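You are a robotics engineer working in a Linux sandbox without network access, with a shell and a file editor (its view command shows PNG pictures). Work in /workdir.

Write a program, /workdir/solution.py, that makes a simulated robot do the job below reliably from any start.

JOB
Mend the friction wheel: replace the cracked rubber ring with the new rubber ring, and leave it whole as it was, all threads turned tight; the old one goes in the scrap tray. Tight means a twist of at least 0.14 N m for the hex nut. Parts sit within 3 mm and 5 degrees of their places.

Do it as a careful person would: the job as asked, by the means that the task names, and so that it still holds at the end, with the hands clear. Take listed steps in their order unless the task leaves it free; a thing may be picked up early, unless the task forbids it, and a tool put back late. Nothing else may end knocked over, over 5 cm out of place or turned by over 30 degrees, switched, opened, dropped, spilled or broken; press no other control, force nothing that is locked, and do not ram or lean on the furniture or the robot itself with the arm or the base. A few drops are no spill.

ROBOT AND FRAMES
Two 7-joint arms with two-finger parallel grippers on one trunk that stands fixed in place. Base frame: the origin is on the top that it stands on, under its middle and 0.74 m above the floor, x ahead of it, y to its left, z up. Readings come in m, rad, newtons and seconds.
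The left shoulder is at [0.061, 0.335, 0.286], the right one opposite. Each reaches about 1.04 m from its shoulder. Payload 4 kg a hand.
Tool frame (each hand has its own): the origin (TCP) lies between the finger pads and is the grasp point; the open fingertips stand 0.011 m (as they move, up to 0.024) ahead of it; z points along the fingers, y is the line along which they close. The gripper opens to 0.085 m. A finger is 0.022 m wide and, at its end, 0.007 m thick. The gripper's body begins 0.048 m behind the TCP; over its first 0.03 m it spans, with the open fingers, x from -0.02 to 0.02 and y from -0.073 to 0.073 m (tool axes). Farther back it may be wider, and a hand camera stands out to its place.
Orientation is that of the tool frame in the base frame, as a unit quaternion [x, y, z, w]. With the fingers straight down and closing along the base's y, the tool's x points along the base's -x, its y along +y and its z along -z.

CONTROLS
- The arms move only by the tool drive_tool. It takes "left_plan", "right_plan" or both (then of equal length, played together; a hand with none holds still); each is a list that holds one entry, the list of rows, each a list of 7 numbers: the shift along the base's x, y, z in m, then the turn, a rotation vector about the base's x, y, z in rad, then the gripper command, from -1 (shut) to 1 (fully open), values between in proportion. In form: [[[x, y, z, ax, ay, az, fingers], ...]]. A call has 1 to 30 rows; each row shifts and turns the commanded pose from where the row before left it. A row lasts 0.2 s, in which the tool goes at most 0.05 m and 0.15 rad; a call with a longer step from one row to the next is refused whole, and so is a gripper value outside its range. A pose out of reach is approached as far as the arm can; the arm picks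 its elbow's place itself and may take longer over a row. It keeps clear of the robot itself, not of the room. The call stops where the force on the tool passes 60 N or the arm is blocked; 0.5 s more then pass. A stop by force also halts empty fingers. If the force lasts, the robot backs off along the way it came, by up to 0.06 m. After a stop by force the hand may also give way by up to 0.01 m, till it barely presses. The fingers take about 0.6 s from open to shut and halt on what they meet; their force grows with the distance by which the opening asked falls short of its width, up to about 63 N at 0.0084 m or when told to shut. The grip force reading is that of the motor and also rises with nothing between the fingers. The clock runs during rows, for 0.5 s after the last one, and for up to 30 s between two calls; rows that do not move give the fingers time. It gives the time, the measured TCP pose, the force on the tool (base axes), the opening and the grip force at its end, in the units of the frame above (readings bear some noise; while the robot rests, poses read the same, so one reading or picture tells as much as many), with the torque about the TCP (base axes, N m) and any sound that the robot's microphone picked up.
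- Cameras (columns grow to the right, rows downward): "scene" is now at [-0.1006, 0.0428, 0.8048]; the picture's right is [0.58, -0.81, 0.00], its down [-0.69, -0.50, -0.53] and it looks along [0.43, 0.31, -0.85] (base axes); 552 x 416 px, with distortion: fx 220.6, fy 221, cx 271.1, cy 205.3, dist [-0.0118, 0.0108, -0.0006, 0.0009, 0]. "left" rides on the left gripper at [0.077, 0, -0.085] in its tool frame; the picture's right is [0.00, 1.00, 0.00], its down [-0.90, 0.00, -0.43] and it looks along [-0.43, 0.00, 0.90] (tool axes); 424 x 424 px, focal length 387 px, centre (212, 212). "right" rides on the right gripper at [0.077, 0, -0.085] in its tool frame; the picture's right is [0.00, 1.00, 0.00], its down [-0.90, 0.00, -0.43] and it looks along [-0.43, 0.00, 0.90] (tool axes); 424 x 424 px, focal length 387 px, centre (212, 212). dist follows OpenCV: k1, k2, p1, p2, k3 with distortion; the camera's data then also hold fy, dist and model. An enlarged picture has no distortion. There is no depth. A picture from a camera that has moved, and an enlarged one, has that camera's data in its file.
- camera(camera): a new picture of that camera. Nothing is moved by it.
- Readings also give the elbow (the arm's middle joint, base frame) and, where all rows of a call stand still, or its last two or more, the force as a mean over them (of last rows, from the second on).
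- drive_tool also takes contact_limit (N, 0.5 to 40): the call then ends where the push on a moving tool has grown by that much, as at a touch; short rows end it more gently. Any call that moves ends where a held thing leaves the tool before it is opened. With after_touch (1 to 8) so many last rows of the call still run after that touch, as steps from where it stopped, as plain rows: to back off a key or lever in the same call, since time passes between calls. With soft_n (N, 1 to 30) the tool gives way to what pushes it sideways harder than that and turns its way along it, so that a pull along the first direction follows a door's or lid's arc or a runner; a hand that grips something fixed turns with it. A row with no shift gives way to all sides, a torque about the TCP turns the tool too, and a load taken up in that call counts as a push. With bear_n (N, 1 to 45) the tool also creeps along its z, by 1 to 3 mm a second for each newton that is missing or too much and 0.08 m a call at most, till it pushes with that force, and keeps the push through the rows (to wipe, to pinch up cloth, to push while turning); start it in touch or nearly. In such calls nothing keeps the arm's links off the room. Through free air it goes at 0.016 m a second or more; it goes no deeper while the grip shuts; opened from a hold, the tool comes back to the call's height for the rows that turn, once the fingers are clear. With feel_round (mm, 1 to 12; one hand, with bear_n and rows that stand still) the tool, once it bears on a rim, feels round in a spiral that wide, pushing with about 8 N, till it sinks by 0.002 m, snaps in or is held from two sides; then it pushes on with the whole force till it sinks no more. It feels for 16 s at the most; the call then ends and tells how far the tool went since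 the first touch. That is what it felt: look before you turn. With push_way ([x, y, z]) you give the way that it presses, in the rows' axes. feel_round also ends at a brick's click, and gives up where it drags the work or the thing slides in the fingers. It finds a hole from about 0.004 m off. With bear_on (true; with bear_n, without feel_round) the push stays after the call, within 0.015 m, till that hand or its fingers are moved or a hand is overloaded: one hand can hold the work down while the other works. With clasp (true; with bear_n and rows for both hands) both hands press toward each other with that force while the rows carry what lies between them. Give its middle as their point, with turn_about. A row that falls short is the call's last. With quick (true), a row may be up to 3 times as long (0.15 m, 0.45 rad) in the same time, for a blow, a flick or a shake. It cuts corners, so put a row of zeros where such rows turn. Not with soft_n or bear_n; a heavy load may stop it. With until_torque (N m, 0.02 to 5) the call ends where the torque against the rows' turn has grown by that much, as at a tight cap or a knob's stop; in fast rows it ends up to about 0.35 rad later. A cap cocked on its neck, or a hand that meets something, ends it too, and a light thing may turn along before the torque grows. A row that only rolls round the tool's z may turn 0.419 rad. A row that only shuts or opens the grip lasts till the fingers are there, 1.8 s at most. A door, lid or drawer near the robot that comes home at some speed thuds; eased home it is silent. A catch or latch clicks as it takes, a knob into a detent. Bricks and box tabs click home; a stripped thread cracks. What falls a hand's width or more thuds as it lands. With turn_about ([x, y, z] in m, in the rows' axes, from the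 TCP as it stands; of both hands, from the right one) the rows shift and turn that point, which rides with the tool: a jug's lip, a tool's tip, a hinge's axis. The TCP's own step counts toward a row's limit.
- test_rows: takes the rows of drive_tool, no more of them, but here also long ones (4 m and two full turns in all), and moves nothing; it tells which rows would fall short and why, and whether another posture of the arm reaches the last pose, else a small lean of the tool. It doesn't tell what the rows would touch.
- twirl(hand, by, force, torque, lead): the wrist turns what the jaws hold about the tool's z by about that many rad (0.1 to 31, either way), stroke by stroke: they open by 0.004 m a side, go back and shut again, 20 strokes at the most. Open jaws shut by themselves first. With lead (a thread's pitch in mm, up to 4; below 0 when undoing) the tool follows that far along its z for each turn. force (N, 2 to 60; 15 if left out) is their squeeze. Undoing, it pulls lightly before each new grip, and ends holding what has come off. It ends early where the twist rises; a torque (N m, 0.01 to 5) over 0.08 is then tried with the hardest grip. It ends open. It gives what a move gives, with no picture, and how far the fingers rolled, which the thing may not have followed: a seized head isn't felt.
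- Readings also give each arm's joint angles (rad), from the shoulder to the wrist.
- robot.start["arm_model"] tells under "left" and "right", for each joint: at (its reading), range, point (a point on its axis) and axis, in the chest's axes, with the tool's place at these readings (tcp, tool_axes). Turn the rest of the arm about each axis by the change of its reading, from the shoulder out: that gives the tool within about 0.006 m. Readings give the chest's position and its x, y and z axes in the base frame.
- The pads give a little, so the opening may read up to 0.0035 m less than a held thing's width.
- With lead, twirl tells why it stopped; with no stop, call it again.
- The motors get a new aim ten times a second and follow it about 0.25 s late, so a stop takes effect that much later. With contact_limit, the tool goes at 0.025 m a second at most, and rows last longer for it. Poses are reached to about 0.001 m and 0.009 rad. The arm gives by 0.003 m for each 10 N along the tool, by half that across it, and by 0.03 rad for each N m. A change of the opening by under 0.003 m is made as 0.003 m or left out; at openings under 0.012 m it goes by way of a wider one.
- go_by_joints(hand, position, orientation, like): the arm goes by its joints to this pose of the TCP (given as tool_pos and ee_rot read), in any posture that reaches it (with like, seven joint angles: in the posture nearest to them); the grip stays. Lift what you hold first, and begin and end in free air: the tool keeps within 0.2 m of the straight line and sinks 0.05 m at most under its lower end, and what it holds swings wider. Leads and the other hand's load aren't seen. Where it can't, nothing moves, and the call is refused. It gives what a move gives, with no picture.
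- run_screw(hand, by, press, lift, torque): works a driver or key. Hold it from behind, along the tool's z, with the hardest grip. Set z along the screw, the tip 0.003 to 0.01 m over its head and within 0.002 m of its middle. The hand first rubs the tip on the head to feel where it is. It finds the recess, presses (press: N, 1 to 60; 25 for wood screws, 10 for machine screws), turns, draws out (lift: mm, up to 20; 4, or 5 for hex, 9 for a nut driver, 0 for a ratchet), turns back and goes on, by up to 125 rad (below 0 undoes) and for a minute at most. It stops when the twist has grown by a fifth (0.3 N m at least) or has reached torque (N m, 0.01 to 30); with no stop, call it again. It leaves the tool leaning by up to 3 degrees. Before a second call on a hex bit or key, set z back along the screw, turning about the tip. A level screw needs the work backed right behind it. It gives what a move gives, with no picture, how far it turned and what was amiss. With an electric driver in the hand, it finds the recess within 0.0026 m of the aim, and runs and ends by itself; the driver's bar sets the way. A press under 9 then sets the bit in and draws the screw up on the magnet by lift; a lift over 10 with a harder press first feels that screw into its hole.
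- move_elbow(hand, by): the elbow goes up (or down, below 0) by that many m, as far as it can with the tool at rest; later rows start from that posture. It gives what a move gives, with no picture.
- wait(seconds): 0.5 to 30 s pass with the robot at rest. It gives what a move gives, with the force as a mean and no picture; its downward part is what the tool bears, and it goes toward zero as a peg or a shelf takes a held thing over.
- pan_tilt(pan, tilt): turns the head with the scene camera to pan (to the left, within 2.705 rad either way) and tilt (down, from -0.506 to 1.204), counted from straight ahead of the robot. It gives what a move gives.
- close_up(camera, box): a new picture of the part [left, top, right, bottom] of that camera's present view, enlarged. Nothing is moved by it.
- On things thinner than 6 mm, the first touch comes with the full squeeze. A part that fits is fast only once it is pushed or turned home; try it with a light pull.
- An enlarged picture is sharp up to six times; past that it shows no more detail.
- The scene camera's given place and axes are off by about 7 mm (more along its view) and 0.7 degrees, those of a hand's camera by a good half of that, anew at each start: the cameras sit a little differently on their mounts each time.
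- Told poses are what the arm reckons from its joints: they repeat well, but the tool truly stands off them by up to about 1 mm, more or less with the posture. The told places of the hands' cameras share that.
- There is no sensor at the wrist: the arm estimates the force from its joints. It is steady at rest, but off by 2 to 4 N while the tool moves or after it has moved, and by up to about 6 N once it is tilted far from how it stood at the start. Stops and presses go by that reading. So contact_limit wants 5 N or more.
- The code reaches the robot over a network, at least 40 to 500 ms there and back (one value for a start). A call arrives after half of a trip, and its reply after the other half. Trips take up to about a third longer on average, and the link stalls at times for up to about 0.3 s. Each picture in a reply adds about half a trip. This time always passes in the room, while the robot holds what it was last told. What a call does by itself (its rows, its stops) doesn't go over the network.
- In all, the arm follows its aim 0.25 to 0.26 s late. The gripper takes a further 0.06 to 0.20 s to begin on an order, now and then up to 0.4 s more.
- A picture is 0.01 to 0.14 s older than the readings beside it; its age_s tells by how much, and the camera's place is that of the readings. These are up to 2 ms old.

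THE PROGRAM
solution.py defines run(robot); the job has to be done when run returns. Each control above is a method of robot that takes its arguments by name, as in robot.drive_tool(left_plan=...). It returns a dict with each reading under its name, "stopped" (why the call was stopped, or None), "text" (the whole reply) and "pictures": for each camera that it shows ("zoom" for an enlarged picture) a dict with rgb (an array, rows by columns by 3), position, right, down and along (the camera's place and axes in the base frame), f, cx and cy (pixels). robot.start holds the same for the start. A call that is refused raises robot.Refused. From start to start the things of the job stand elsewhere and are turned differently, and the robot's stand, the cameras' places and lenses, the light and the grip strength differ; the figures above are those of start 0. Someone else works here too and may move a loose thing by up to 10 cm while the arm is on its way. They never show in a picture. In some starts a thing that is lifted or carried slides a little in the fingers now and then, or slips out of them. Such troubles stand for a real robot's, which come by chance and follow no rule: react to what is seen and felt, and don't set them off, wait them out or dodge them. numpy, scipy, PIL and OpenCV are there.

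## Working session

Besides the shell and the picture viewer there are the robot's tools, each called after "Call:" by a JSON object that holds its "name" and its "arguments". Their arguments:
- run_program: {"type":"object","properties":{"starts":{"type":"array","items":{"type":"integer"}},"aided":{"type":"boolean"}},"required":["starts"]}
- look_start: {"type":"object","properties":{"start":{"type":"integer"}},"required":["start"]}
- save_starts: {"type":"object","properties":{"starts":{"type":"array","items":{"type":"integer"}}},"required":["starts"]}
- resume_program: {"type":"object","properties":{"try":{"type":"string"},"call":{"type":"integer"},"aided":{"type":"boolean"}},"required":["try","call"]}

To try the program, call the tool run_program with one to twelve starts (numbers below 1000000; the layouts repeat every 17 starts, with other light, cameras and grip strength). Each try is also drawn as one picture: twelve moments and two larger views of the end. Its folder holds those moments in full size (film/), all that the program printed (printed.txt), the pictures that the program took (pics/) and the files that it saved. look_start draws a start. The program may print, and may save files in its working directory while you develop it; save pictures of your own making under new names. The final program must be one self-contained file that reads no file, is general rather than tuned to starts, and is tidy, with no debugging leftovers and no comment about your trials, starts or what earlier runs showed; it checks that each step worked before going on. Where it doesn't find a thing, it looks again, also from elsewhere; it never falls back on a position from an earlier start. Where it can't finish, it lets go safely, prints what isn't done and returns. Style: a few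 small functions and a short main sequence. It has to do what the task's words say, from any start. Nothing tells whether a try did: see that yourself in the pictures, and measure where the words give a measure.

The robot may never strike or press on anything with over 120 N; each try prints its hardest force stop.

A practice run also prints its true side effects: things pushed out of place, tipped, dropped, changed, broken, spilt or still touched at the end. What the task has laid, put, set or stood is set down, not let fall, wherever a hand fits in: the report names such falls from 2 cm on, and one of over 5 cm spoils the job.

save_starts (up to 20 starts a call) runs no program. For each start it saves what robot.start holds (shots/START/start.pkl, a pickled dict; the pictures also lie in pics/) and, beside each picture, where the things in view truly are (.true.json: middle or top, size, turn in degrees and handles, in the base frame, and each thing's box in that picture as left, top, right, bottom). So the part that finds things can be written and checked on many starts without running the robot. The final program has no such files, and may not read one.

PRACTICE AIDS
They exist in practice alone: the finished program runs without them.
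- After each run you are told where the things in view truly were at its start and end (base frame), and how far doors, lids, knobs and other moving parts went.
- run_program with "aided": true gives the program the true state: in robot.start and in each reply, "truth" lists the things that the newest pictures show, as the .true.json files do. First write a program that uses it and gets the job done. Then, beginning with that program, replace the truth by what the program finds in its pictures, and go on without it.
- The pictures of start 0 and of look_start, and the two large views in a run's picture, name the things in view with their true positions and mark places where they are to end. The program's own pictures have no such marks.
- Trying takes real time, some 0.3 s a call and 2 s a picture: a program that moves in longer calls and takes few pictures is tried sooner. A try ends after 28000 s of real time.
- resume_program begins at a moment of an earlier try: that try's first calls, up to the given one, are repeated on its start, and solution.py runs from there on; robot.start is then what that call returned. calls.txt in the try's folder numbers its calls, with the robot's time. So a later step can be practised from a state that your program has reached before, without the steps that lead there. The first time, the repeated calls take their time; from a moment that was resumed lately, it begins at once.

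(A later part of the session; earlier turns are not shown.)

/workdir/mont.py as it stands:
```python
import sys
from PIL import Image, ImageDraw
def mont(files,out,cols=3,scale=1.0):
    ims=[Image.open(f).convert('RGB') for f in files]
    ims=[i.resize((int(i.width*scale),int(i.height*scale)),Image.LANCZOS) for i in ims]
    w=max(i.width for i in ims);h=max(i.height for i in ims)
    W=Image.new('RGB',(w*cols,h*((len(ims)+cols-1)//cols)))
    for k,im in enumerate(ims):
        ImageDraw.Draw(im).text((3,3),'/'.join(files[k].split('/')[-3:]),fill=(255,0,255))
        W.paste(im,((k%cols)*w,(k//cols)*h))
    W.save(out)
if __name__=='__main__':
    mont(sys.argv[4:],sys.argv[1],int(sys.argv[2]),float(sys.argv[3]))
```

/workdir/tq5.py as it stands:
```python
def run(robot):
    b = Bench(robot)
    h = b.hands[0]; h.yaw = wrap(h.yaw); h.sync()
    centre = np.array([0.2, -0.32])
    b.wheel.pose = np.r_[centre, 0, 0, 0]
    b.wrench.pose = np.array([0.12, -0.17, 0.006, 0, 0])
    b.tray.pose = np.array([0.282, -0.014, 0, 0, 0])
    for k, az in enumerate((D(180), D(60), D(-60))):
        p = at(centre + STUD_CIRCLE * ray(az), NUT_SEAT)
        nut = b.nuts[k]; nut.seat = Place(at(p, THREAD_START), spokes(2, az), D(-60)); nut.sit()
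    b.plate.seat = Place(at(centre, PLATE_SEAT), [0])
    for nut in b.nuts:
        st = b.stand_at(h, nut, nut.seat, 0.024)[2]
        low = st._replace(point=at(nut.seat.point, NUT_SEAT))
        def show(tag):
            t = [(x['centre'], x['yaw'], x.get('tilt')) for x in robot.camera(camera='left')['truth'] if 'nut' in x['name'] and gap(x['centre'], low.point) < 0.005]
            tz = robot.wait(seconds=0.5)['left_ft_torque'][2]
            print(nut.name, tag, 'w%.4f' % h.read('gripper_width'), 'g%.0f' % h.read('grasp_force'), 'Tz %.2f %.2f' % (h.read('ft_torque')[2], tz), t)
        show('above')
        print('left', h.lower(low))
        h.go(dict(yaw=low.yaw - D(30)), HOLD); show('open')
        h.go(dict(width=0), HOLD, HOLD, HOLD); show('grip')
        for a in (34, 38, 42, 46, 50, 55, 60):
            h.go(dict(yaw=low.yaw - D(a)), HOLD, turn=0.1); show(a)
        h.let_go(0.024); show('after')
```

View /workdir/runs/085_start425/film.png

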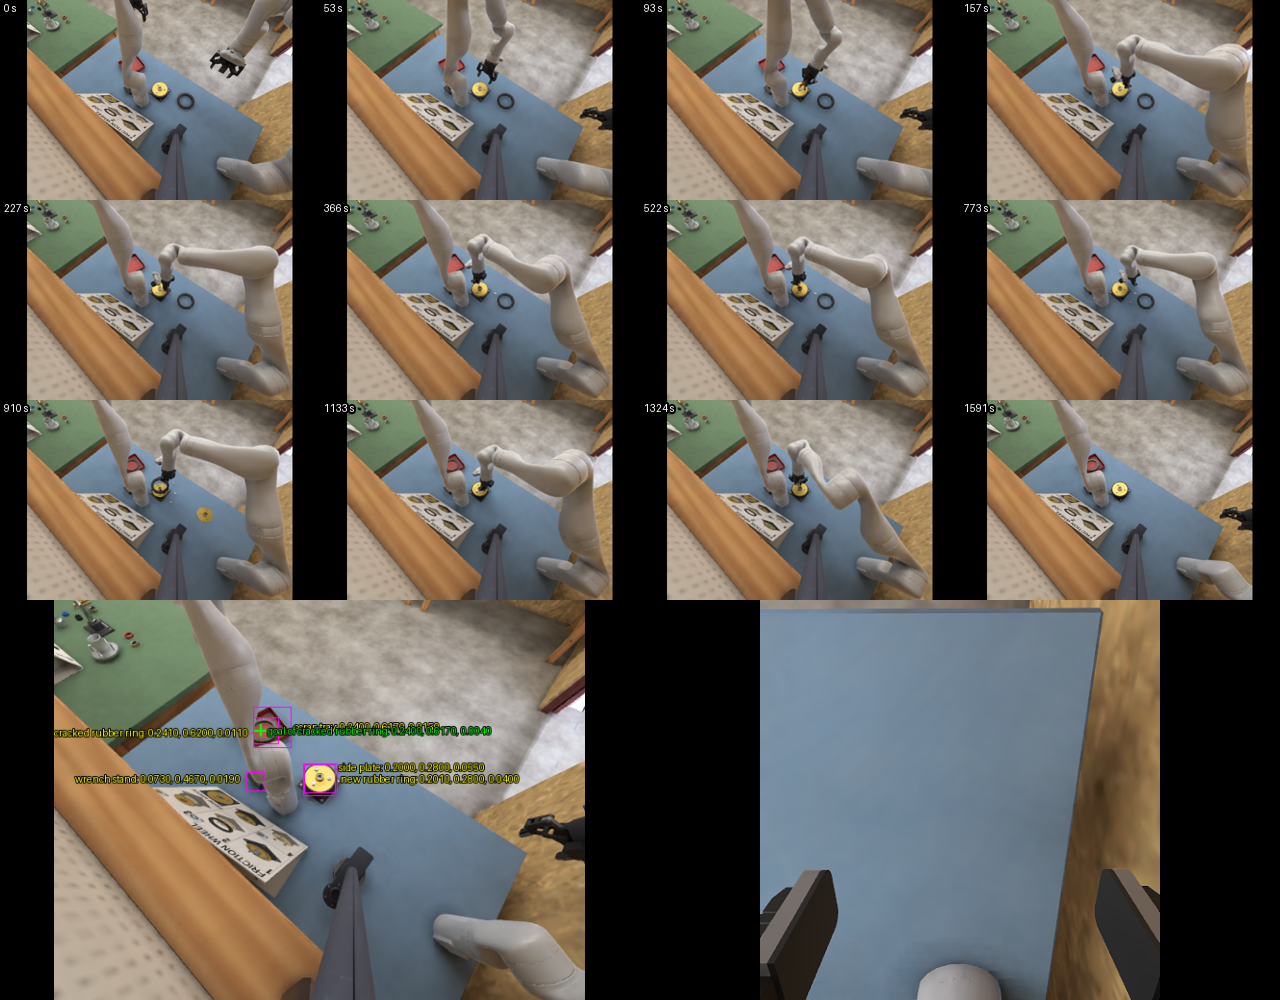

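```bash
cd /workdir && ls runs/085_start425/pics/*.png | xargs -n1 basename | tr '\n' ' '; python3 mont.py /tmp/a.png 8 0.55 $(ls runs/085_start425/pics/*left.png runs/085_start425/pics/*right.png | sort | tail -32)
```

```text
000_left.png 000_right.png 000_scene.png 007_scene.png 011_right.png 014_right.png 018_right.png 021_right.png 027_left.png 030_left.png 034_left.png 037_left.png 038_scene.png 042_left.png 047_left.png 055_left.png 064_left.png 074_left.png 083_left.png 181_right.png 264_right.png 350_right.png 361_right.png 365_left.png 379_left.png 382_left.png 386_left.png 389_left.png 404_left.png 408_right.png 412_right.png 442_right.png 454_right.png 469_right.png 485_right.png 
```

View /tmp/a.png

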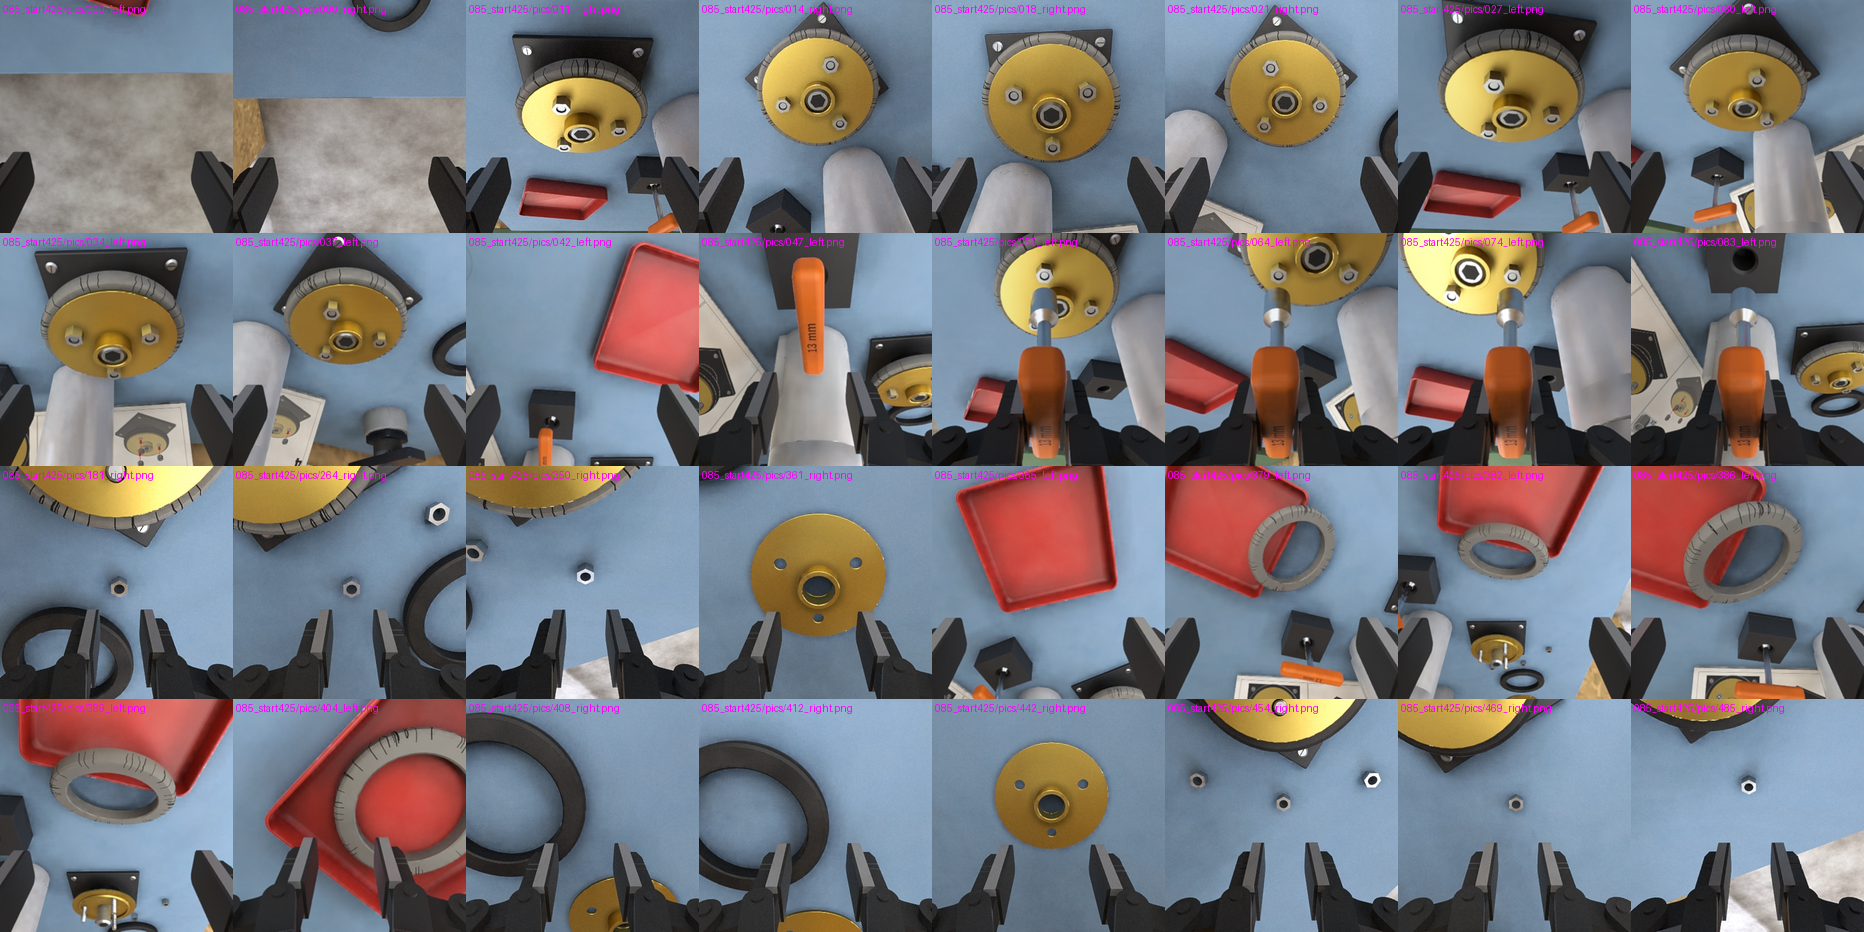

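Call:
{"name": "resume_program", "arguments": {"try": "runs/085_start428", "call": 684, "aided": true}}

```text
start 428: the program ran to its end; ended at 1820 s after 108 calls; force stops 0; side effects: none; picture: runs/086_start428/film.png
truly, at the start (base frame, m): new rubber ring middle [0.195, -0.504, 0.007], turned -45.0 degrees; side plate middle [0.2, -0.32, 0.056], turned 90.0 degrees; cracked rubber ring middle [0.2, -0.32, 0.04], turned 90.0 degrees; scrap top [0.282, -0.014, 0.004], turned 118.0 degrees; scrap tray middle [0.282, -0.014, 0.015], turned 118.0 degrees
truly, at the end (base frame, m): new rubber ring middle [0.2, -0.32, 0.04], turned 4.0 degrees; side plate middle [0.2, -0.32, 0.055], turned 90.0 degrees; hex nut middle [0.165, -0.32, 0.055], turned -43.0 degrees; hex nut middle [0.218, -0.35, 0.055], turned 78.0 degrees; hex nut middle [0.218, -0.29, 0.055], turned 77.0 degrees; cracked rubber ring middle [0.283, -0.016, 0.011], turned 38.0 degrees; scrap top [0.282, -0.014, 0.004], turned 118.0 degrees; socket wrench middle [0.099, -0.164, 0.057], turned 73.0 degrees; wrench stand middle [0.1, -0.164, 0.019], turned 73.0 degrees; leaflet middle [-0.111, -0.439, 0.133], turned 94.0 degrees; scrap tray middle [0.282, -0.014, 0.015], turned 118.0 degrees
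0.055], -42.0, 0)]
left -0.0009493343749112162
first nut open w0.0238 g0 Tz -0.14 -0.14 [([0.165, -0.32, 0.055], -42.0, 0)]
first nut grip w0.0140 g70 Tz -0.25 -0.27 [([0.165, -0.32, 0.055], -42.0, 0)]
first nut 34 w0.0137 g71 Tz -0.43 -0.44 [([0.165, -0.32, 0.055], -41.0, 0)]
first nut 38 w0.0133 g71 Tz -0.27 -0.29 [([0.165, -0.32, 0.055], -41.0, 0)]
first nut 42 w0.0133 g71 Tz 0.22 0.19 [([0.165, -0.32, 0.055], -41.0, 0)]
first nut 46 w0.0137 g71 Tz 0.36 0.27 [([0.165, -0.32, 0.055], -41.0, 0)]
first nut 50 w0.0137 g70 Tz 0.46 0.38 [([0.165, -0.32, 0.055], -42.0, 0)]
first nut 55 w0.0140 g71 Tz 0.50 0.28 [([0.165, -0.32, 0.055], -42.0, 0)]
first nut 60 w0.0144 g71 Tz 0.23 0.09 [([0.165, -0.32, 0.055], -43.0, 0)]
first nut after w0.0241 g0 Tz -0.26 -0.27 [([0.165, -0.32, 0.055], -43.0, 0)]
second nut above w0.0241 g0 Tz 0.00 0.00 [([0.218, -0.29, 0.055], 85.0, 0)]
left 0.0004001058819416148
second nut open w0.0241 g0 Tz 0.06 -0.03 [([0.218, -0.29, 0.055], 85.0, 0)]
second nut grip w0.0137 g70 Tz -0.22 -0.20 [([0.217, -0.29, 0.055], 86.0, 0)]
second nut 34 w0.0130 g70 Tz 0.16 0.10 [([0.217, -0.29, 0.055], 86.0, 0)]
second nut 38 w0.0133 g70 Tz 0.53 0.33 [([0.218, -0.29, 0.055], 84.0, 0)]
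second nut 42 w0.0133 g71 Tz 0.45 0.36 [([0.217, -0.29, 0.055], 82.0, 0)]
second nut 46 w0.0133 g71 Tz 0.62 0.31 [([0.218, -0.29, 0.055], 79.0, 0)]
second nut 50 w0.0137 g71 Tz 0.59 0.30 [([0.218, -0.29, 0.055], 78.0, 0)]
second nut 55 w0.0140 g70 Tz 0.51 0.44 [([0.218, -0.29, 0.055], 77.0, 0)]
second nut 60 w0.0144 g70 Tz 0.40 0.23 [([0.217, -0.29, 0.055], 77.0, 0)]
second nut after w0.0241 g0 Tz -0.05 -0.12 [([0.218, -0.29, 0.055], 77.0, 0)]
third nut above w0.0241 g0 Tz -0.16 -0.17 [([0.217, -0.35, 0.055], 88.0, 0)]
left -0.0004998940802871527
third nut open w0.0241 g0 Tz 0.00 -0.01 [([0.217, -0.35, 0.055], 88.0, 0)]
third nut grip w0.0133 g70 Tz -0.17 -0.17 [([0.217, -0.35, 0.055], 88.0, 0)]
third nut 34 w0.0133 g71 Tz 0.28 0.11 [([0.217, -0.35, 0.055], 88.0, 0)]
third nut 38 w0.0133 g71 Tz 0.19 0.11 [([0.217, -0.35, 0.055], 86.0, 0)]
third nut 42 w0.0137 g70 Tz 0.50 0.26 [([0.218, -0.35, 0.055], 83.0, 0)]
third nut 46 w0.0137 g71 Tz 0.73 0.55 [([0.217, -0.35, 0.055], 80.0, 0)]
third nut 50 w0.0140 g70 Tz 0.61 0.34 [([0.218, -0.35, 0.055], 80.0, 0)]
third nut 55 w0.0144 g71 Tz 0.44 0.36 [([0.217, -0.35, 0.055], 79.0, 0)]
third nut 60 w0.0144 g71 Tz 0.38 0.04 [([0.218, -0.35, 0.055], 79.0, 0)]
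third nut after w0.0245 g0 Tz -0.05 -0.05 [([0.218, -0.35, 0.055], 78.0, 0)]
```

```bash
cd /workdir && cp main.py solution.py; grep -l "Tz" runs/*/printed.txt | head; for f in $(grep -l "Tz" runs/*/printed.txt | head -2); do echo $f; cat $f | cut -c1-130 | head -30; done; grep -h "^TQ" runs/0[3-7]*/log.txt | cut -c1-100 | head -60
```

```text
runs/070_start360/printed.txt
runs/071_start360/printed.txt
runs/082_start404/printed.txt
runs/086_start428/printed.txt
runs/070_start360/printed.txt
open y-29.5 w0.0244 Tz -0.050 [(180.0, 0.055)]
grip y-29.5 w0.0128 Tz 0.030 [(180.0, 0.055)]
-45 y-44.9 w0.0128 Tz -0.090 [(165.0, 0.055)]
-60 y-60.3 w0.0128 Tz -0.050 [(150.0, 0.055)]
-70 y-69.9 w0.0128 Tz -0.080 [(140.0, 0.055)]
-75 y-75.0 w0.0128 Tz -0.030 [(135.0, 0.055)]
-80 y-79.6 w0.0128 Tz -0.070 [(130.0, 0.055)]
-84 y-84.4 w0.0128 Tz -0.080 [(126.0, 0.055)]
-87 y-86.7 w0.0128 Tz -0.050 [(123.0, 0.055)]
-90 y-90.0 w0.0128 Tz -0.090 [(120.0, 0.055)]
open y-30.4 w0.0240 Tz -0.090 [(120.0, 0.055)]
grip y-30.1 w0.0128 Tz -0.080 [(120.0, 0.055)]
-33 y-32.9 w0.0128 Tz 0.060 [(117.0, 0.055)]
-36 y-36.3 w0.0128 Tz -0.050 [(114.0, 0.055)]
-39 y-39.0 w0.0128 Tz 0.010 [(111.0, 0.055)]
-42 y-41.8 w0.0128 Tz 0.050 [(109.0, 0.055)]
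-45 y-45.0 w0.0132 Tz -0.010 [(106.0, 0.055)]
-48 y-48.2 w0.0132 Tz 0.070 [(102.0, 0.055)]
-51 y-50.8 w0.0132 Tz -0.080 [(100.0, 0.055)]
-54 y-54.2 w0.0132 Tz 0.030 [(97.0, 0.055)]
-57 y-57.0 w0.0132 Tz 0.040 [(94.0, 0.055)]
-60 y-60.2 w0.0132 Tz 0.020 [(91.0, 0.055)]
-66 y-66.0 w0.0132 Tz 0.190 [(85.0, 0.055)]
-72 y-72.1 w0.0132 Tz 0.010 [(79.0, 0.055)]
open y-71.8 w0.0240 Tz -0.110 [(79.0, 0.055)]
runs/071_start360/printed.txt
open y-29.5 w0.0244 g0 Tz -0.05 [-0.05, -0.06, -0.05] [180.0] 
grip y-29.5 w0.0128 g57 Tz -0.09 [-0.08, -0.09, -0.09] [180.0] 
-90 y-89.4 w0.0128 g57 Tz 0.01 [-0.04, -0.05, -0.06] [120.0] 
open y-29.7 w0.0240 g0 Tz -0.19 [-0.19, -0.18, -0.18] [120.0] 
grip y-29.7 w0.0128 g57 Tz -0.24 [-0.26, -0.25, -0.23] [120.0] 
-45 y-44.0 w0.0128 g56 Tz 0.09 [0.03, -0.12, -0.06] [106.0] 
-51 y-50.1 w0.0132 g57 Tz 0.17 [-0.03, -0.07, -0.03] [101.0] 
-57 y-55.7 w0.0132 g57 Tz 0.35 [0.19, 0.11, 0.18] [96.0] 
-60 y-58.7 w0.0132 g57 Tz 0.44 [0.23, 0.1, 0.04] [94.0] 
-63 y-62.3 w0.0132 g57 Tz 0.13 [-0.02, -0.02, -0.03] [90.0] 
-66 y-65.0 w0.0132 g56 Tz 0.15 [0.07, 0.03, 0.09] [87.0] 
-69 y-68.5 w0.0132 g56 Tz 0.18 [0.13, 0.12, 0.1] [83.0] 
-72 y-71.0 w0.0132 g57 Tz 0.34 [0.15, 0.04, 0.09] [81.0] 
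-75 y-73.7 w0.0132 g57 Tz 0.42 [0.23, 0.23, 0.17] [79.0] 
-78 y-76.9 w0.0132 g56 Tz 0.38 [0.18, 0.15, 0.15] [76.0] 
-81 y-79.8 w0.0132 g56 Tz 0.42 [0.12, 0.12, 0.14] [74.0] 
-84 y-82.8 w0.0136 g57 Tz 0.26 [0.03, 0.02, 0.01] [71.0] 
-87 y-85.5 w0.0136 g57 Tz 0.45 [0.24, 0.24, 0.2] [70.0] 
-90 y-88.5 w0.0141 g58 Tz 0.47 [0.39, 0.34, 0.31] [69.0] 
-95 y-94.3 w0.0141 g56 Tz 0.18 [0.11, 0.16, 0.12] [64.0] 
-100 y-98.8 w0.0136 g57 Tz 0.45 [0.27, 0.24, 0.22] [58.0] 
open y-99.7 w0.0244 g0 Tz 0.00 [0.0, 0.0, 0.0] [57.0] 
clock: 1293.5
left_tool_pos: [0.2179, -0.3504, 0.0743]
left_ee_rot: [-0.645, 0.764, 0.0, -0.001]
left_force: [-0.3, -2.6, -1.6]
left_mean force: [-0.77, -2.05, -1.58]
left_ft_torque: [0.21, -0.08, 0.0]
left_gripper_width: 0.0244
left_grasp_force: 0.0
TQ light 30 w0.0147 g29 Tz 0.01 [108.0]
TQ hard 35 w0.0136 g56 Tz 0.42 [89.0]
TQ open w0.0240 g0 Tz 0.11 [89.0]
TQ light 30 w0.0143 g30 Tz -0.13 [105.0]
TQ hard 40 w0.0136 g57 Tz 0.40 [85.0]
TQ open w0.0244 g0 Tz -0.15 [85.0]
TQ light 30 w0.0143 g27 Tz 0.19 [103.0]
TQ hard 45 w0.0141 g57 Tz 0.29 [83.0]
TQ open w0.0244 g0 Tz -0.02 [83.0]
TQ light 30 w0.0144 g30 Tz 0.21 [107.0]
TQ hard 35 w0.0137 g62 Tz 0.24 [89.0]
TQ open w0.0239 g0 Tz -0.11 [89.0]
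TQ light 30 w0.0144 g28 Tz 0.13 [105.0]
TQ hard 40 w0.0133 g63 Tz 0.53 [84.0]
TQ open w0.0239 g0 Tz 0.01 [84.0]
TQ light 30 w0.0141 g26 Tz 0.20 [102.0]
TQ hard 45 w0.0137 g63 Tz 0.78 [81.0]
TQ open w0.0239 g0 Tz 0.10 [81.0]
TQ light 30 w0.0149 g32 Tz 0.23 [-72.0]
TQ hard 35 w0.0132 g67 Tz 0.43 [-91.0]
TQ open w0.0241 g0 Tz 0.03 [-91.0]
TQ light 30 w0.0145 g30 Tz 0.17 [-76.0]
TQ hard 40 w0.0135 g66 Tz 0.36 [-96.0]
TQ open w0.0241 g0 Tz 0.06 [-96.0]
TQ light 30 w0.0145 g29 Tz 0.13 [-78.0]
TQ hard 45 w0.0135 g66 Tz 0.53 [-100.0]
TQ open w0.0244 g0 Tz 0.12 [-100.0]
TQ light 30 w0.0147 g31 Tz 0.11 [108.0]
TQ hard 35 w0.0134 g57 Tz 0.47 [89.0]
TQ open w0.0240 g0 Tz 0.06 [89.0]
TQ light 30 w0.0144 g28 Tz 0.33 [103.0]
TQ hard 40 w0.0134 g56 Tz 0.33 [85.0]
TQ open w0.0243 g0 Tz 0.08 [85.0]
TQ light 30 w0.0141 g24 Tz -0.05 [101.0]
TQ hard 45 w0.0134 g57 Tz 0.33 [81.0]
TQ open w0.0240 g0 Tz 0.09 [81.0]
TQ sweep 37 w0.0136 g70 Tz 0.48
TQ sweep 37 w0.0133 g71 Tz 0.38
TQ sweep 37 w0.0133 g71 Tz 0.42
TQ sweep 37 w0.0136 g62 Tz 0.44
TQ sweep 37 w0.0133 g62 Tz 0.31
TQ sweep 37 w0.0133 g63 Tz 0.45
TQ sweep 37 w0.0135 g58 Tz 0.51
TQ sweep 37 w0.0133 g58 Tz 0.42
TQ sweep 37 w0.0133 g58 Tz 0.31
TQ sweep 37 w0.0136 g70 Tz 0.55
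TQ sweep 37 w0.0131 g70 Tz 0.55
TQ sweep 37 w0.0131 g70 Tz 0.48
TQ sweep 37 w0.0131 g56 Tz 0.78
TQ sweep 37 w0.0131 g55 Tz 0.41
TQ sweep 37 w0.0137 g56 Tz 0.71
TQ sweep 37 w0.0136 g60 Tz 0.55
TQ sweep 37 w0.0133 g60 Tz 0.59
TQ sweep 37 w0.0133 g60 Tz 0.42
TQ sweep 37 w0.0136 g58 Tz 0.44
TQ sweep 37 w0.0132 g57 Tz 0.28
TQ sweep 37 w0.0136 g58 Tz 0.37
TQ sweep 37 w0.0136 g55 Tz 0.67
TQ sweep 37 w0.0132 g55 Tz 0.55
TQ sweep 37 w0.0136 g55 Tz 0.40
```

```bash
cd /workdir && cmp solution.py runs/085_start435/solution.py && cmp solution.py main.py && echo same
```

```text
same
```

Call:
{"name": "run_program", "arguments": {"starts": [436,437,438,439,440,441,442,443,444,445,446,447]}}

```text
start 436: the program ran to its end; ended at 1662 s after 617 calls; force stops 0; side effects: none; picture: runs/087_start436/film.png
truly, at the start (base frame, m): new rubber ring middle [0.213, -0.559, 0.007], turned 103.0 degrees; side plate middle [0.2, -0.32, 0.056], turned 90.0 degrees; cracked rubber ring middle [0.2, -0.32, 0.04], turned 90.0 degrees; scrap top [0.306, -0.093, 0.004], turned 88.0 degrees; scrap tray middle [0.306, -0.093, 0.015], turned 88.0 degrees
truly, at the end (base frame, m): new rubber ring middle [0.2, -0.32, 0.04], turned 166.0 degrees; side plate middle [0.2, -0.32, 0.055], turned 90.0 degrees; hex nut middle [0.165, -0.32, 0.055], turned 86.0 degrees; cracked rubber ring middle [0.304, -0.093, 0.011], turned -173.0 degrees; scrap top [0.306, -0.093, 0.004], turned 88.0 degrees; leaflet middle [-0.123, -0.415, 0.133], turned 89.0 degrees
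Trying again: the grip on the side plate failed
Trying again: the left arm stopped: stopped in row 6 (left hand): the held thing left the tool; the commanded pose is now the measured one
The wheel is mended.

start 437: the program ran to its end; ended at 1438 s after 585 calls; force stops 0; side effects: none; picture: runs/087_start437/film.png
truly, at the start (base frame, m): new rubber ring middle [0.309, -0.401, 0.007], turned 178.0 degrees; side plate middle [0.2, -0.22, 0.056], turned 90.0 degrees; hex nut middle [0.165, -0.22, 0.055], turned 90.0 degrees; hex nut middle [0.217, -0.19, 0.055], turned 90.0 degrees; cracked rubber ring middle [0.2, -0.22, 0.04], turned 90.0 degrees; scrap top [0.288, 0.053, 0.004], turned 115.0 degrees; scrap tray middle [0.288, 0.053, 0.015], turned 115.0 degrees
truly, at the end (base frame, m): new rubber ring middle [0.201, -0.22, 0.04], turned 86.0 degrees; side plate middle [0.2, -0.22, 0.055], turned 90.0 degrees; hex nut middle [0.165, -0.22, 0.055], turned 86.0 degrees; hex nut middle [0.217, -0.19, 0.055], turned 85.0 degrees; cracked rubber ring middle [0.288, 0.051, 0.011], turned 35.0 degrees; scrap top [0.288, 0.053, 0.004], turned 115.0 degrees; scrap tray middle [0.288, 0.053, 0.015], turned 115.0 degrees
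The wheel is mended.

start 438: the program ran to its end; ended at 1406 s after 587 calls; force stops 0; side effects: none; picture: runs/087_start438/film.png
truly, at the start (base frame, m): new rubber ring middle [0.198, 0.299, 0.007], turned -74.0 degrees; side plate middle [0.15, 0.07, 0.056], turned -90.0 degrees; cracked rubber ring middle [0.15, 0.07, 0.04], turned -90.0 degrees; scrap top [0.038, -0.167, 0.004], turned -87.0 degrees; socket wrench middle [0.248, -0.062, 0.057], turned -94.0 degrees; wrench stand middle [0.248, -0.062, 0.019], turned -94.0 degrees; leaflet middle [0.454, 0.241, 0.133], turned -99.0 degrees
truly, at the end (base frame, m): new rubber ring middle [0.149, 0.07, 0.04], turned 0.0 degrees; side plate middle [0.15, 0.07, 0.055], turned -90.0 degrees; hex nut middle [0.185, 0.07, 0.055], turned -93.0 degrees; hex nut middle [0.132, 0.1, 0.055], turned -92.0 degrees; hex nut middle [0.132, 0.04, 0.055], turned -94.0 degrees; cracked rubber ring middle [0.038, -0.166, 0.011], turned -138.0 degrees; scrap top [0.038, -0.167, 0.004], turned -87.0 degrees; socket wrench middle [0.248, -0.062, 0.057], turned -94.0 degrees; wrench stand middle [0.248, -0.062, 0.019], turned -94.0 degrees; leaflet middle [0.454, 0.241, 0.133], turned -99.0 degrees; scrap tray middle [0.038, -0.167, 0.015], turned -87.0 degrees
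The wheel is mended.

start 439: the program ran to its end; ended at 1408 s after 605 calls; force stops 0; side effects: none; picture: runs/087_start439/film.png
truly, at the start (base frame, m): new rubber ring middle [0.275, -0.407, 0.007], turned 164.0 degrees; side plate middle [0.2, -0.22, 0.056], turned 90.0 degrees; cracked rubber ring middle [0.2, -0.22, 0.04], turned 90.0 degrees; scrap top [0.286, 0.085, 0.004], turned 106.0 degrees; scrap tray middle [0.286, 0.085, 0.015], turned 106.0 degrees
truly, at the end (base frame, m): new rubber ring middle [0.201, -0.22, 0.04], turned 106.0 degrees; side plate middle [0.2, -0.221, 0.055], turned 90.0 degrees; hex nut middle [0.165, -0.22, 0.055], turned 87.0 degrees; cracked rubber ring middle [0.286, 0.085, 0.011], turned 24.0 degrees; scrap top [0.286, 0.085, 0.004], turned 106.0 degrees; scrap tray middle [0.286, 0.085, 0.015], turned 106.0 degrees
Trying again: the grip on the second nut failed
The wheel is mended.

start 440: the program ran to its end; ended at 1558 s after 572 calls; force stops 0; side effects: none; picture: runs/087_start440/film.png
truly, at the start (base frame, m): new rubber ring middle [0.316, -0.381, 0.007], turned -159.0 degrees; side plate middle [0.2, -0.27, 0.056], turned 90.0 degrees; cracked rubber ring middle [0.2, -0.27, 0.04], turned 90.0 degrees; scrap top [0.17, 0.054, 0.004], turned 93.0 degrees; scrap tray middle [0.17, 0.054, 0.015], turned 93.0 degrees; socket wrench middle [0.074, -0.167, 0.057], turned 119.0 degrees
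truly, at the end (base frame, m): new rubber ring middle [0.2, -0.269, 0.04], turned 118.0 degrees; side plate middle [0.199, -0.27, 0.055], turned 90.0 degrees; hex nut middle [0.165, -0.27, 0.055], turned 87.0 degrees; cracked rubber ring middle [0.169, 0.053, 0.011], turned 34.0 degrees; scrap top [0.17, 0.054, 0.004], turned 93.0 degrees; scrap tray middle [0.17, 0.054, 0.015], turned 93.0 degrees
The wheel is mended.

start 441: the program ran to its end; ended at 1532 s after 578 calls; force stops 0; side effects: none; picture: runs/087_start441/film.png
truly, at the start (base frame, m): new rubber ring middle [0.217, -0.371, 0.007], turned -150.0 degrees; side plate middle [0.2, -0.22, 0.056], turned 90.0 degrees; hex nut middle [0.165, -0.22, 0.055], turned 90.0 degrees; cracked rubber ring middle [0.2, -0.22, 0.04], turned 90.0 degrees; scrap top [0.31, 0.041, 0.004], turned 84.0 degrees; scrap tray middle [0.31, 0.041, 0.015], turned 84.0 degrees
truly, at the end (base frame, m): new rubber ring middle [0.2, -0.219, 0.04], turned -165.0 degrees; side plate middle [0.201, -0.22, 0.055], turned 90.0 degrees; hex nut middle [0.165, -0.22, 0.055], turned 87.0 degrees; cracked rubber ring middle [0.309, 0.043, 0.011], turned -153.0 degrees; scrap top [0.31, 0.041, 0.004], turned 84.0 degrees; scrap tray middle [0.31, 0.041, 0.015], turned 84.0 degrees; socket wrench middle [0.132, 0.01, 0.057], turned 101.0 degrees; wrench stand middle [0.133, 0.011, 0.019], turned 101.0 degrees
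The wheel is mended.

start 442: the program ran to its end; ended at 1466 s after 590 calls; force stops 0; side effects: none; picture: runs/087_start442/film.png
truly, at the start (base frame, m): new rubber ring middle [0.259, 0.083, 0.007], turned 17.0 degrees; side plate middle [0.2, 0.28, 0.056], turned 90.0 degrees; cracked rubber ring middle [0.2, 0.28, 0.04], turned 90.0 degrees; scrap tray middle [0.24, 0.617, 0.015], turned 74.0 degrees
truly, at the end (base frame, m): new rubber ring middle [0.2, 0.28, 0.04], turned 46.0 degrees; side plate middle [0.2, 0.279, 0.055], turned 89.0 degrees; cracked rubber ring middle [0.239, 0.62, 0.011], turned -138.0 degrees; scrap top [0.24, 0.617, 0.004], turned 74.0 degrees; scrap tray middle [0.24, 0.617, 0.015], turned 74.0 degrees; wrench stand middle [0.073, 0.467, 0.019], turned 85.0 degrees
The wheel is mended.

start 443: the program ran to its end; ended at 1595 s after 636 calls; force stops 0; side effects: none; picture: runs/087_start443/film.png
truly, at the start (base frame, m): new rubber ring middle [0.243, -0.515, 0.007], turned 154.0 degrees; side plate middle [0.2, -0.27, 0.056], turned 90.0 degrees; cracked rubber ring middle [0.2, -0.27, 0.04], turned 90.0 degrees; scrap top [0.255, -0.07, 0.004], turned 65.0 degrees; scrap tray middle [0.255, -0.07, 0.015], turned 65.0 degrees
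truly, at the end (base frame, m): new rubber ring middle [0.201, -0.27, 0.04], turned -176.0 degrees; side plate middle [0.2, -0.27, 0.055], turned 90.0 degrees; hex nut middle [0.165, -0.27, 0.055], turned 88.0 degrees; cracked rubber ring middle [0.256, -0.069, 0.011], turned 99.0 degrees; scrap top [0.255, -0.07, 0.004], turned 65.0 degrees; leaflet middle [-0.1, -0.422, 0.133], turned 92.0 degrees
Trying again: the grip on the third nut failed
The wheel is mended.

start 444: the program ran to its end; ended at 1616 s after 625 calls; force stops 0; side effects: none; picture: runs/087_start444/film.png
truly, at the start (base frame, m): new rubber ring middle [0.248, -0.514, 0.007], turned 108.0 degrees; side plate middle [0.2, -0.32, 0.056], turned 90.0 degrees; cracked rubber ring middle [0.2, -0.32, 0.04], turned 90.0 degrees; scrap top [0.278, -0.074, 0.004], turned 113.0 degrees; scrap tray middle [0.278, -0.074, 0.015], turned 113.0 degrees
truly, at the end (base frame, m): new rubber ring middle [0.2, -0.32, 0.04], turned 127.0 degrees; side plate middle [0.199, -0.32, 0.055], turned 90.0 degrees; hex nut middle [0.165, -0.32, 0.055], turned 86.0 degrees; cracked rubber ring middle [0.278, -0.075, 0.011], turned 33.0 degrees; scrap top [0.278, -0.074, 0.004], turned 113.0 degrees
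The wheel is mended.

start 445: the program ran to its end; ended at 1639 s after 628 calls; force stops 0; side effects: none; picture: runs/087_start445/film.png
truly, at the start (base frame, m): new rubber ring middle [0.195, -0.504, 0.007], turned -45.0 degrees; side plate middle [0.2, -0.32, 0.056], turned 90.0 degrees; cracked rubber ring middle [0.2, -0.32, 0.04], turned 90.0 degrees; scrap top [0.282, -0.014, 0.004], turned 118.0 degrees; scrap tray middle [0.282, -0.014, 0.015], turned 118.0 degrees
truly, at the end (base frame, m): new rubber ring middle [0.201, -0.32, 0.04], turned 59.0 degrees; side plate middle [0.2, -0.32, 0.055], turned 90.0 degrees; hex nut middle [0.165, -0.32, 0.055], turned 86.0 degrees; cracked rubber ring middle [0.285, -0.017, 0.011], turned 39.0 degrees; scrap top [0.282, -0.014, 0.004], turned 118.0 degrees; leaflet middle [-0.111, -0.439, 0.133], turned 94.0 degrees; scrap tray middle [0.282, -0.014, 0.015], turned 118.0 degrees
Trying again: the grip on the new ring failed
The wheel is mended.

start 446: the program ran to its end; ended at 1525 s after 645 calls; force stops 0; side effects: none; picture: runs/087_start446/film.png
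truly, at the start (base frame, m): new rubber ring middle [0.19, -0.375, 0.007], turned -178.0 degrees; side plate middle [0.2, -0.22, 0.056], turned 90.0 degrees; cracked rubber ring middle [0.2, -0.22, 0.04], turned 90.0 degrees; scrap top [0.302, -0.017, 0.004], turned 93.0 degrees; scrap tray middle [0.302, -0.017, 0.015], turned 93.0 degrees; socket wrench middle [0.074, -0.152, 0.057], turned 92.0 degrees
truly, at the end (base frame, m): new rubber ring middle [0.201, -0.22, 0.04], turned 165.0 degrees; side plate middle [0.2, -0.22, 0.055], turned 90.0 degrees; hex nut middle [0.165, -0.22, 0.055], turned 87.0 degrees; cracked rubber ring middle [0.304, -0.017, 0.011], turned -167.0 degrees; scrap top [0.302, -0.017, 0.004], turned 93.0 degrees; scrap tray middle [0.302, -0.017, 0.015], turned 93.0 degrees
Trying again: the left arm stopped: stopped in row 6 (left hand): the held thing left the tool; the commanded pose is now the measured one
The wheel is mended.

start 447: the program ran to its end; ended at 1582 s after 656 calls; force stops 0; side effects: none; picture: runs/087_start447/film.png
truly, at the start (base frame, m): new rubber ring middle [0.291, -0.594, 0.007], turned 103.0 degrees; side plate middle [0.2, -0.32, 0.056], turned 90.0 degrees; cracked rubber ring middle [0.2, -0.32, 0.04], turned 90.0 degrees; scrap top [0.255, -0.004, 0.004], turned 101.0 degrees; scrap tray middle [0.255, -0.004, 0.015], turned 101.0 degrees; socket wrench middle [0.068, -0.185, 0.057], turned 108.0 degrees
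truly, at the end (base frame, m): new rubber ring middle [0.201, -0.32, 0.04], turned -102.0 degrees; side plate middle [0.2, -0.32, 0.055], turned 90.0 degrees; hex nut middle [0.165, -0.32, 0.055], turned 146.0 degrees; hex nut middle [0.217, -0.35, 0.055], turned 88.0 degrees; hex nut middle [0.217, -0.29, 0.055], turned 66.0 degrees; cracked rubber ring middle [0.253, -0.003, 0.011], turned 131.0 degrees; scrap top [0.255, -0.004, 0.004], turned 101.0 degrees; leaflet middle [-0.133, -0.432, 0.133], turned 90.0 degrees; scrap tray middle [0.255, -0.004, 0.015], turned 101.0 degrees
Trying again: the grip on the third nut failed
Trying again: the left arm stopped: out of reach
Trying again: the third nut is out of reach
The wheel is mended.
```

```bash
cd /workdir && python3 mont.py /tmp/a.png 4 0.75 runs/087_start4*/film/11_*; tail -1 runs/087_start447/calls.txt; sed -e 's/\[0.12, -0.17, 0.006, 0, 0\]/[0.068, -0.185, 0.006, 0, 0]/; s/\[0.282, -0.014, 0, 0, 0\]/[0.255, -0.004, 0, 0, 0]/; s/for a in (34, 38, 42, 46, 50, 55, 60)/for a in (34, 38, 42, 47, 53, 60)/; s/; show(.open.)$//' tq5.py > tq6.py; cat main.py tq6.py > solution.py; python3 -m py_compile solution.py; ls runs/087_start447/pics/*.png | xargs -n1 basename | tr '\n' ' '
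```

```text
656 1582.3 s drive_tool
000_left.png 000_right.png 000_scene.png 007_scene.png 011_left.png 014_left.png 017_left.png 021_left.png 026_right.png 030_right.png 033_right.png 036_right.png 042_right.png 050_right.png 065_right.png 074_right.png 083_right.png 176_left.png 258_left.png 338_left.png 350_left.png 355_right.png 369_left.png 374_right.png 406_left.png 417_left.png 433_left.png 448_left.png 455_left.png 458_left.png 461_left.png 464_left.png 476_left.png 481_left.png 636_right.png 639_right.png 648_left.png 654_left.png 
```

View /tmp/a.png

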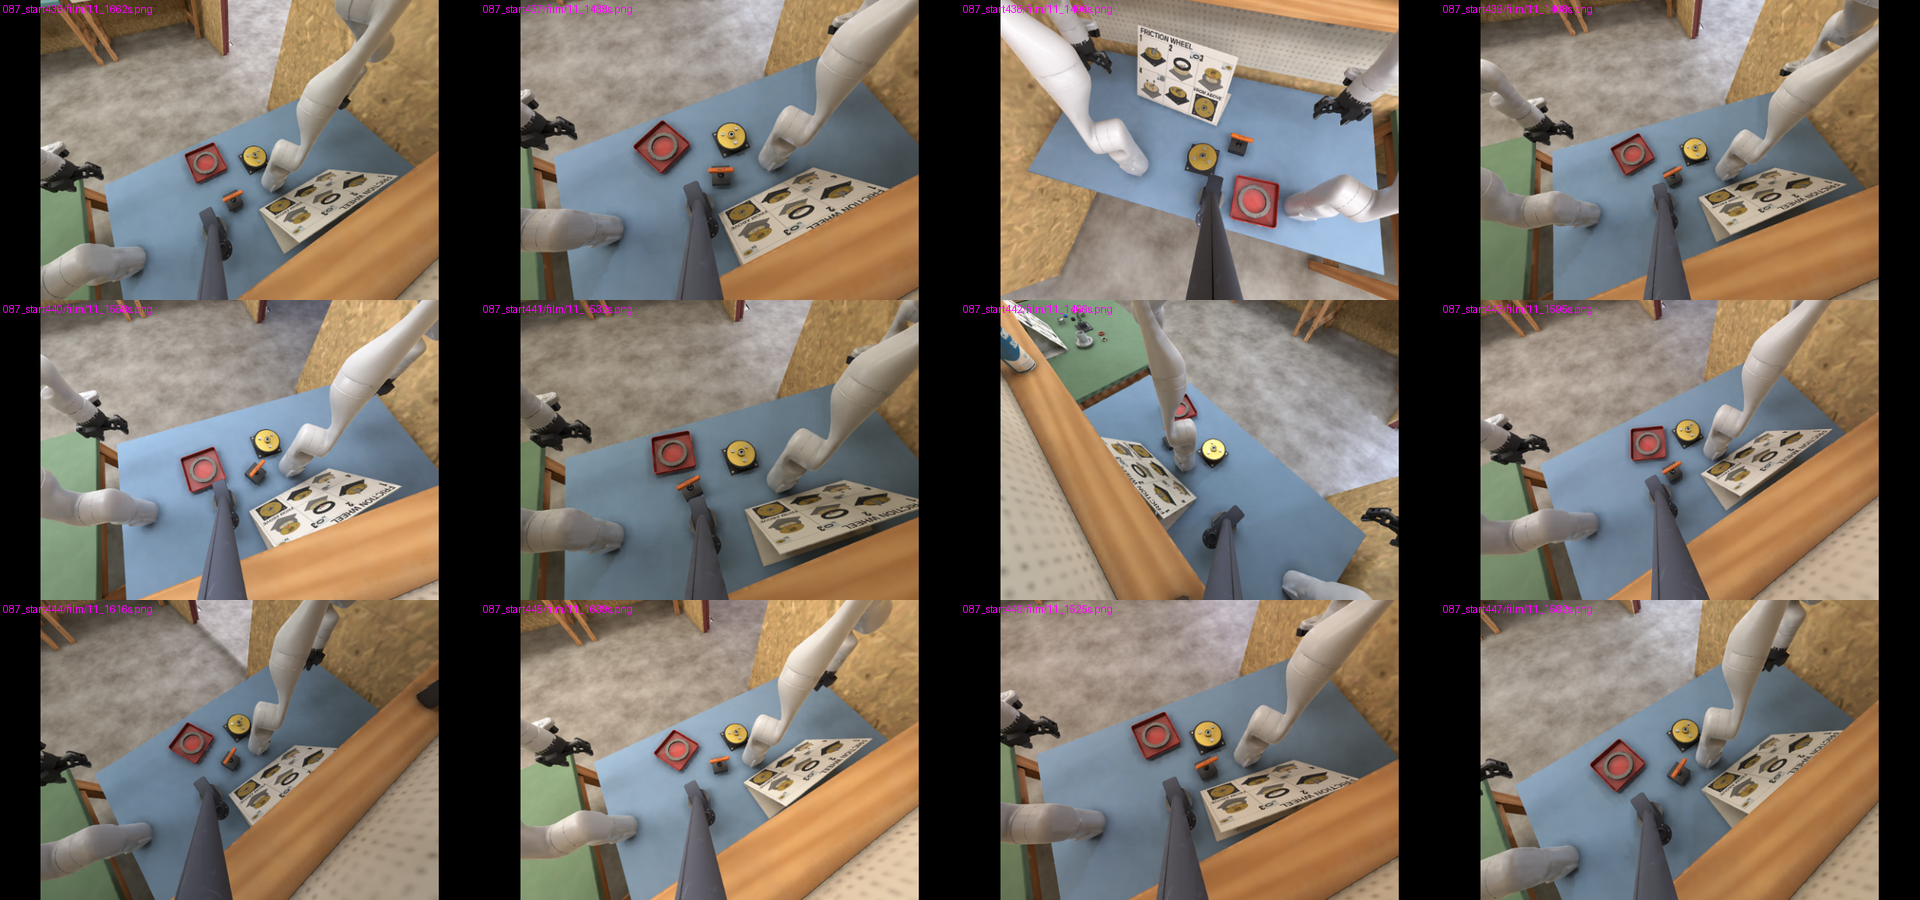

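Call:
{"name": "resume_program", "arguments": {"try": "runs/087_start447", "call": 656, "aided": true}}

```text
start 447: the program ran to its end; ended at 1678 s after 93 calls; force stops 0; side effects: none; picture: runs/088_start447/film.png
truly, at the start (base frame, m): new rubber ring middle [0.291, -0.594, 0.007], turned 103.0 degrees; side plate middle [0.2, -0.32, 0.056], turned 90.0 degrees; cracked rubber ring middle [0.2, -0.32, 0.04], turned 90.0 degrees; scrap top [0.255, -0.004, 0.004], turned 101.0 degrees; scrap tray middle [0.255, -0.004, 0.015], turned 101.0 degrees; socket wrench middle [0.068, -0.185, 0.057], turned 108.0 degrees
truly, at the end (base frame, m): new rubber ring middle [0.201, -0.32, 0.04], turned -102.0 degrees; side plate middle [0.2, -0.32, 0.055], turned 90.0 degrees; hex nut middle [0.165, -0.32, 0.055], turned 140.0 degrees; hex nut middle [0.217, -0.35, 0.055], turned 80.0 degrees; hex nut middle [0.217, -0.29, 0.055], turned 64.0 degrees; cracked rubber ring middle [0.253, -0.003, 0.011], turned 131.0 degrees; scrap top [0.255, -0.004, 0.004], turned 101.0 degrees; socket wrench middle [0.067, -0.185, 0.057], turned 109.0 degrees; wrench stand middle [0.068, -0.185, 0.019], turned 108.0 degrees; leaflet middle [-0.133, -0.432, 0.133], turned 90.0 degrees; scrap tray middle [0.255, -0.004, 0.015], turned 101.0 degrees
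first nut above w0.0244 g0 Tz 0.28 0.28 [([0.165, -0.32, 0.055], 146.0, 0)]
left 0.000675786361612335
first nut grip w0.0132 g67 Tz 0.08 0.12 [([0.165, -0.32, 0.055], 147.0, 0)]
first nut 34 w0.0132 g66 Tz 0.45 0.46 [([0.165, -0.32, 0.055], 147.0, 0)]
first nut 38 w0.0132 g67 Tz 0.61 0.47 [([0.165, -0.32, 0.055], 146.0, 0)]
first nut 42 w0.0136 g66 Tz 0.71 0.53 [([0.165, -0.32, 0.055], 143.0, 0)]
first nut 47 w0.0136 g67 Tz 0.80 0.67 [([0.165, -0.32, 0.055], 141.0, 0)]
first nut 53 w0.0144 g67 Tz 0.73 0.49 [([0.165, -0.32, 0.055], 140.0, 0)]
first nut 60 w0.0148 g67 Tz 0.44 0.45 [([0.165, -0.32, 0.055], 140.0, 0)]
first nut after w0.0240 g0 Tz 0.10 0.10 [([0.165, -0.32, 0.055], 140.0, 0)]
second nut above w0.0240 g0 Tz -0.03 -0.04 [([0.217, -0.29, 0.055], 66.0, 0)]
left -0.0004997349212716162
second nut grip w0.0148 g66 Tz -0.05 -0.11 [([0.217, -0.29, 0.055], 66.0, 0)]
second nut 34 w0.0148 g67 Tz -0.12 -0.12 [([0.217, -0.29, 0.055], 66.0, 0)]
second nut 38 w0.0144 g66 Tz 0.00 -0.05 [([0.217, -0.29, 0.055], 66.0, 0)]
second nut 42 w0.0140 g67 Tz -0.28 -0.20 [([0.217, -0.29, 0.055], 67.0, 0)]
second nut 47 w0.0136 g67 Tz -0.23 -0.27 [([0.217, -0.29, 0.055], 67.0, 0)]
second nut 53 w0.0128 g67 Tz 0.11 0.04 [([0.217, -0.29, 0.055], 68.0, 0)]
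second nut 60 w0.0136 g67 Tz 0.43 0.23 [([0.217, -0.29, 0.055], 65.0, 0)]
second nut after w0.0240 g0 Tz -0.09 -0.12 [([0.217, -0.29, 0.055], 64.0, 0)]
third nut above w0.0240 g0 Tz -0.03 -0.03 [([0.217, -0.35, 0.055], 88.0, 0)]
left -9.97881609976492e-05
third nut grip w0.0132 g66 Tz -0.25 -0.22 [([0.217, -0.35, 0.055], 88.0, 0)]
third nut 34 w0.0132 g67 Tz 0.28 0.09 [([0.217, -0.35, 0.055], 88.0, 0)]
third nut 38 w0.0132 g66 Tz 0.53 0.21 [([0.217, -0.35, 0.055], 86.0, 0)]
third nut 42 w0.0136 g66 Tz 0.53 0.33 [([0.217, -0.35, 0.055], 83.0, 0)]
third nut 47 w0.0136 g66 Tz 0.39 0.30 [([0.217, -0.35, 0.055], 81.0, 0)]
third nut 53 w0.0144 g67 Tz 0.39 0.24 [([0.217, -0.35, 0.055], 80.0, 0)]
third nut 60 w0.0148 g67 Tz 0.29 0.18 [([0.217, -0.35, 0.055], 80.0, 0)]
third nut after w0.0244 g0 Tz 0.07 0.09 [([0.217, -0.35, 0.055], 80.0, 0)]
```

```bash
cd /workdir && cp main.py solution.py && cmp solution.py runs/087_start447/solution.py && echo "identical to the tested version"; grep -n -i -E "truth|open\(|pickle|debug|trial|log\(" solution.py; python3 mont.py /tmp/a.png 6 0.6 $(ls runs/087_start442/pics/*left.png runs/087_start442/pics/*right.png | sort | tail -18); for r in 084 085 087; do for f in runs/${r}_*/printed.txt; do echo "$f slip=$(grep -c 'left the tool' $f) grip=$(grep -c 'grip on' $f) reach=$(grep -c 'out of reach' $f)"; done; done | awk '{split($2,a,"=");split($3,b,"=");split($4,c,"="); s+=a[2]; ns+=(a[2]>0); ng+=(b[2]>0); nr+=(c[2]>0)} END {print NR" tries; slips "s" in "ns" tries; missed grips in "ng"; out of reach in "nr}'
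```

```text
identical to the tested version
86:# A material: weights on log(red, green, blue) that make it stand out by about 1, and its hue (red/green, green/blue).
179:        self.image = cv2.GaussianBlur(np.log(picture['rgb'].astype(np.float32) + 12), (0, 0), 0.8)
36 tries; slips 16 in 10 tries; missed grips in 8; out of reach in 1
```

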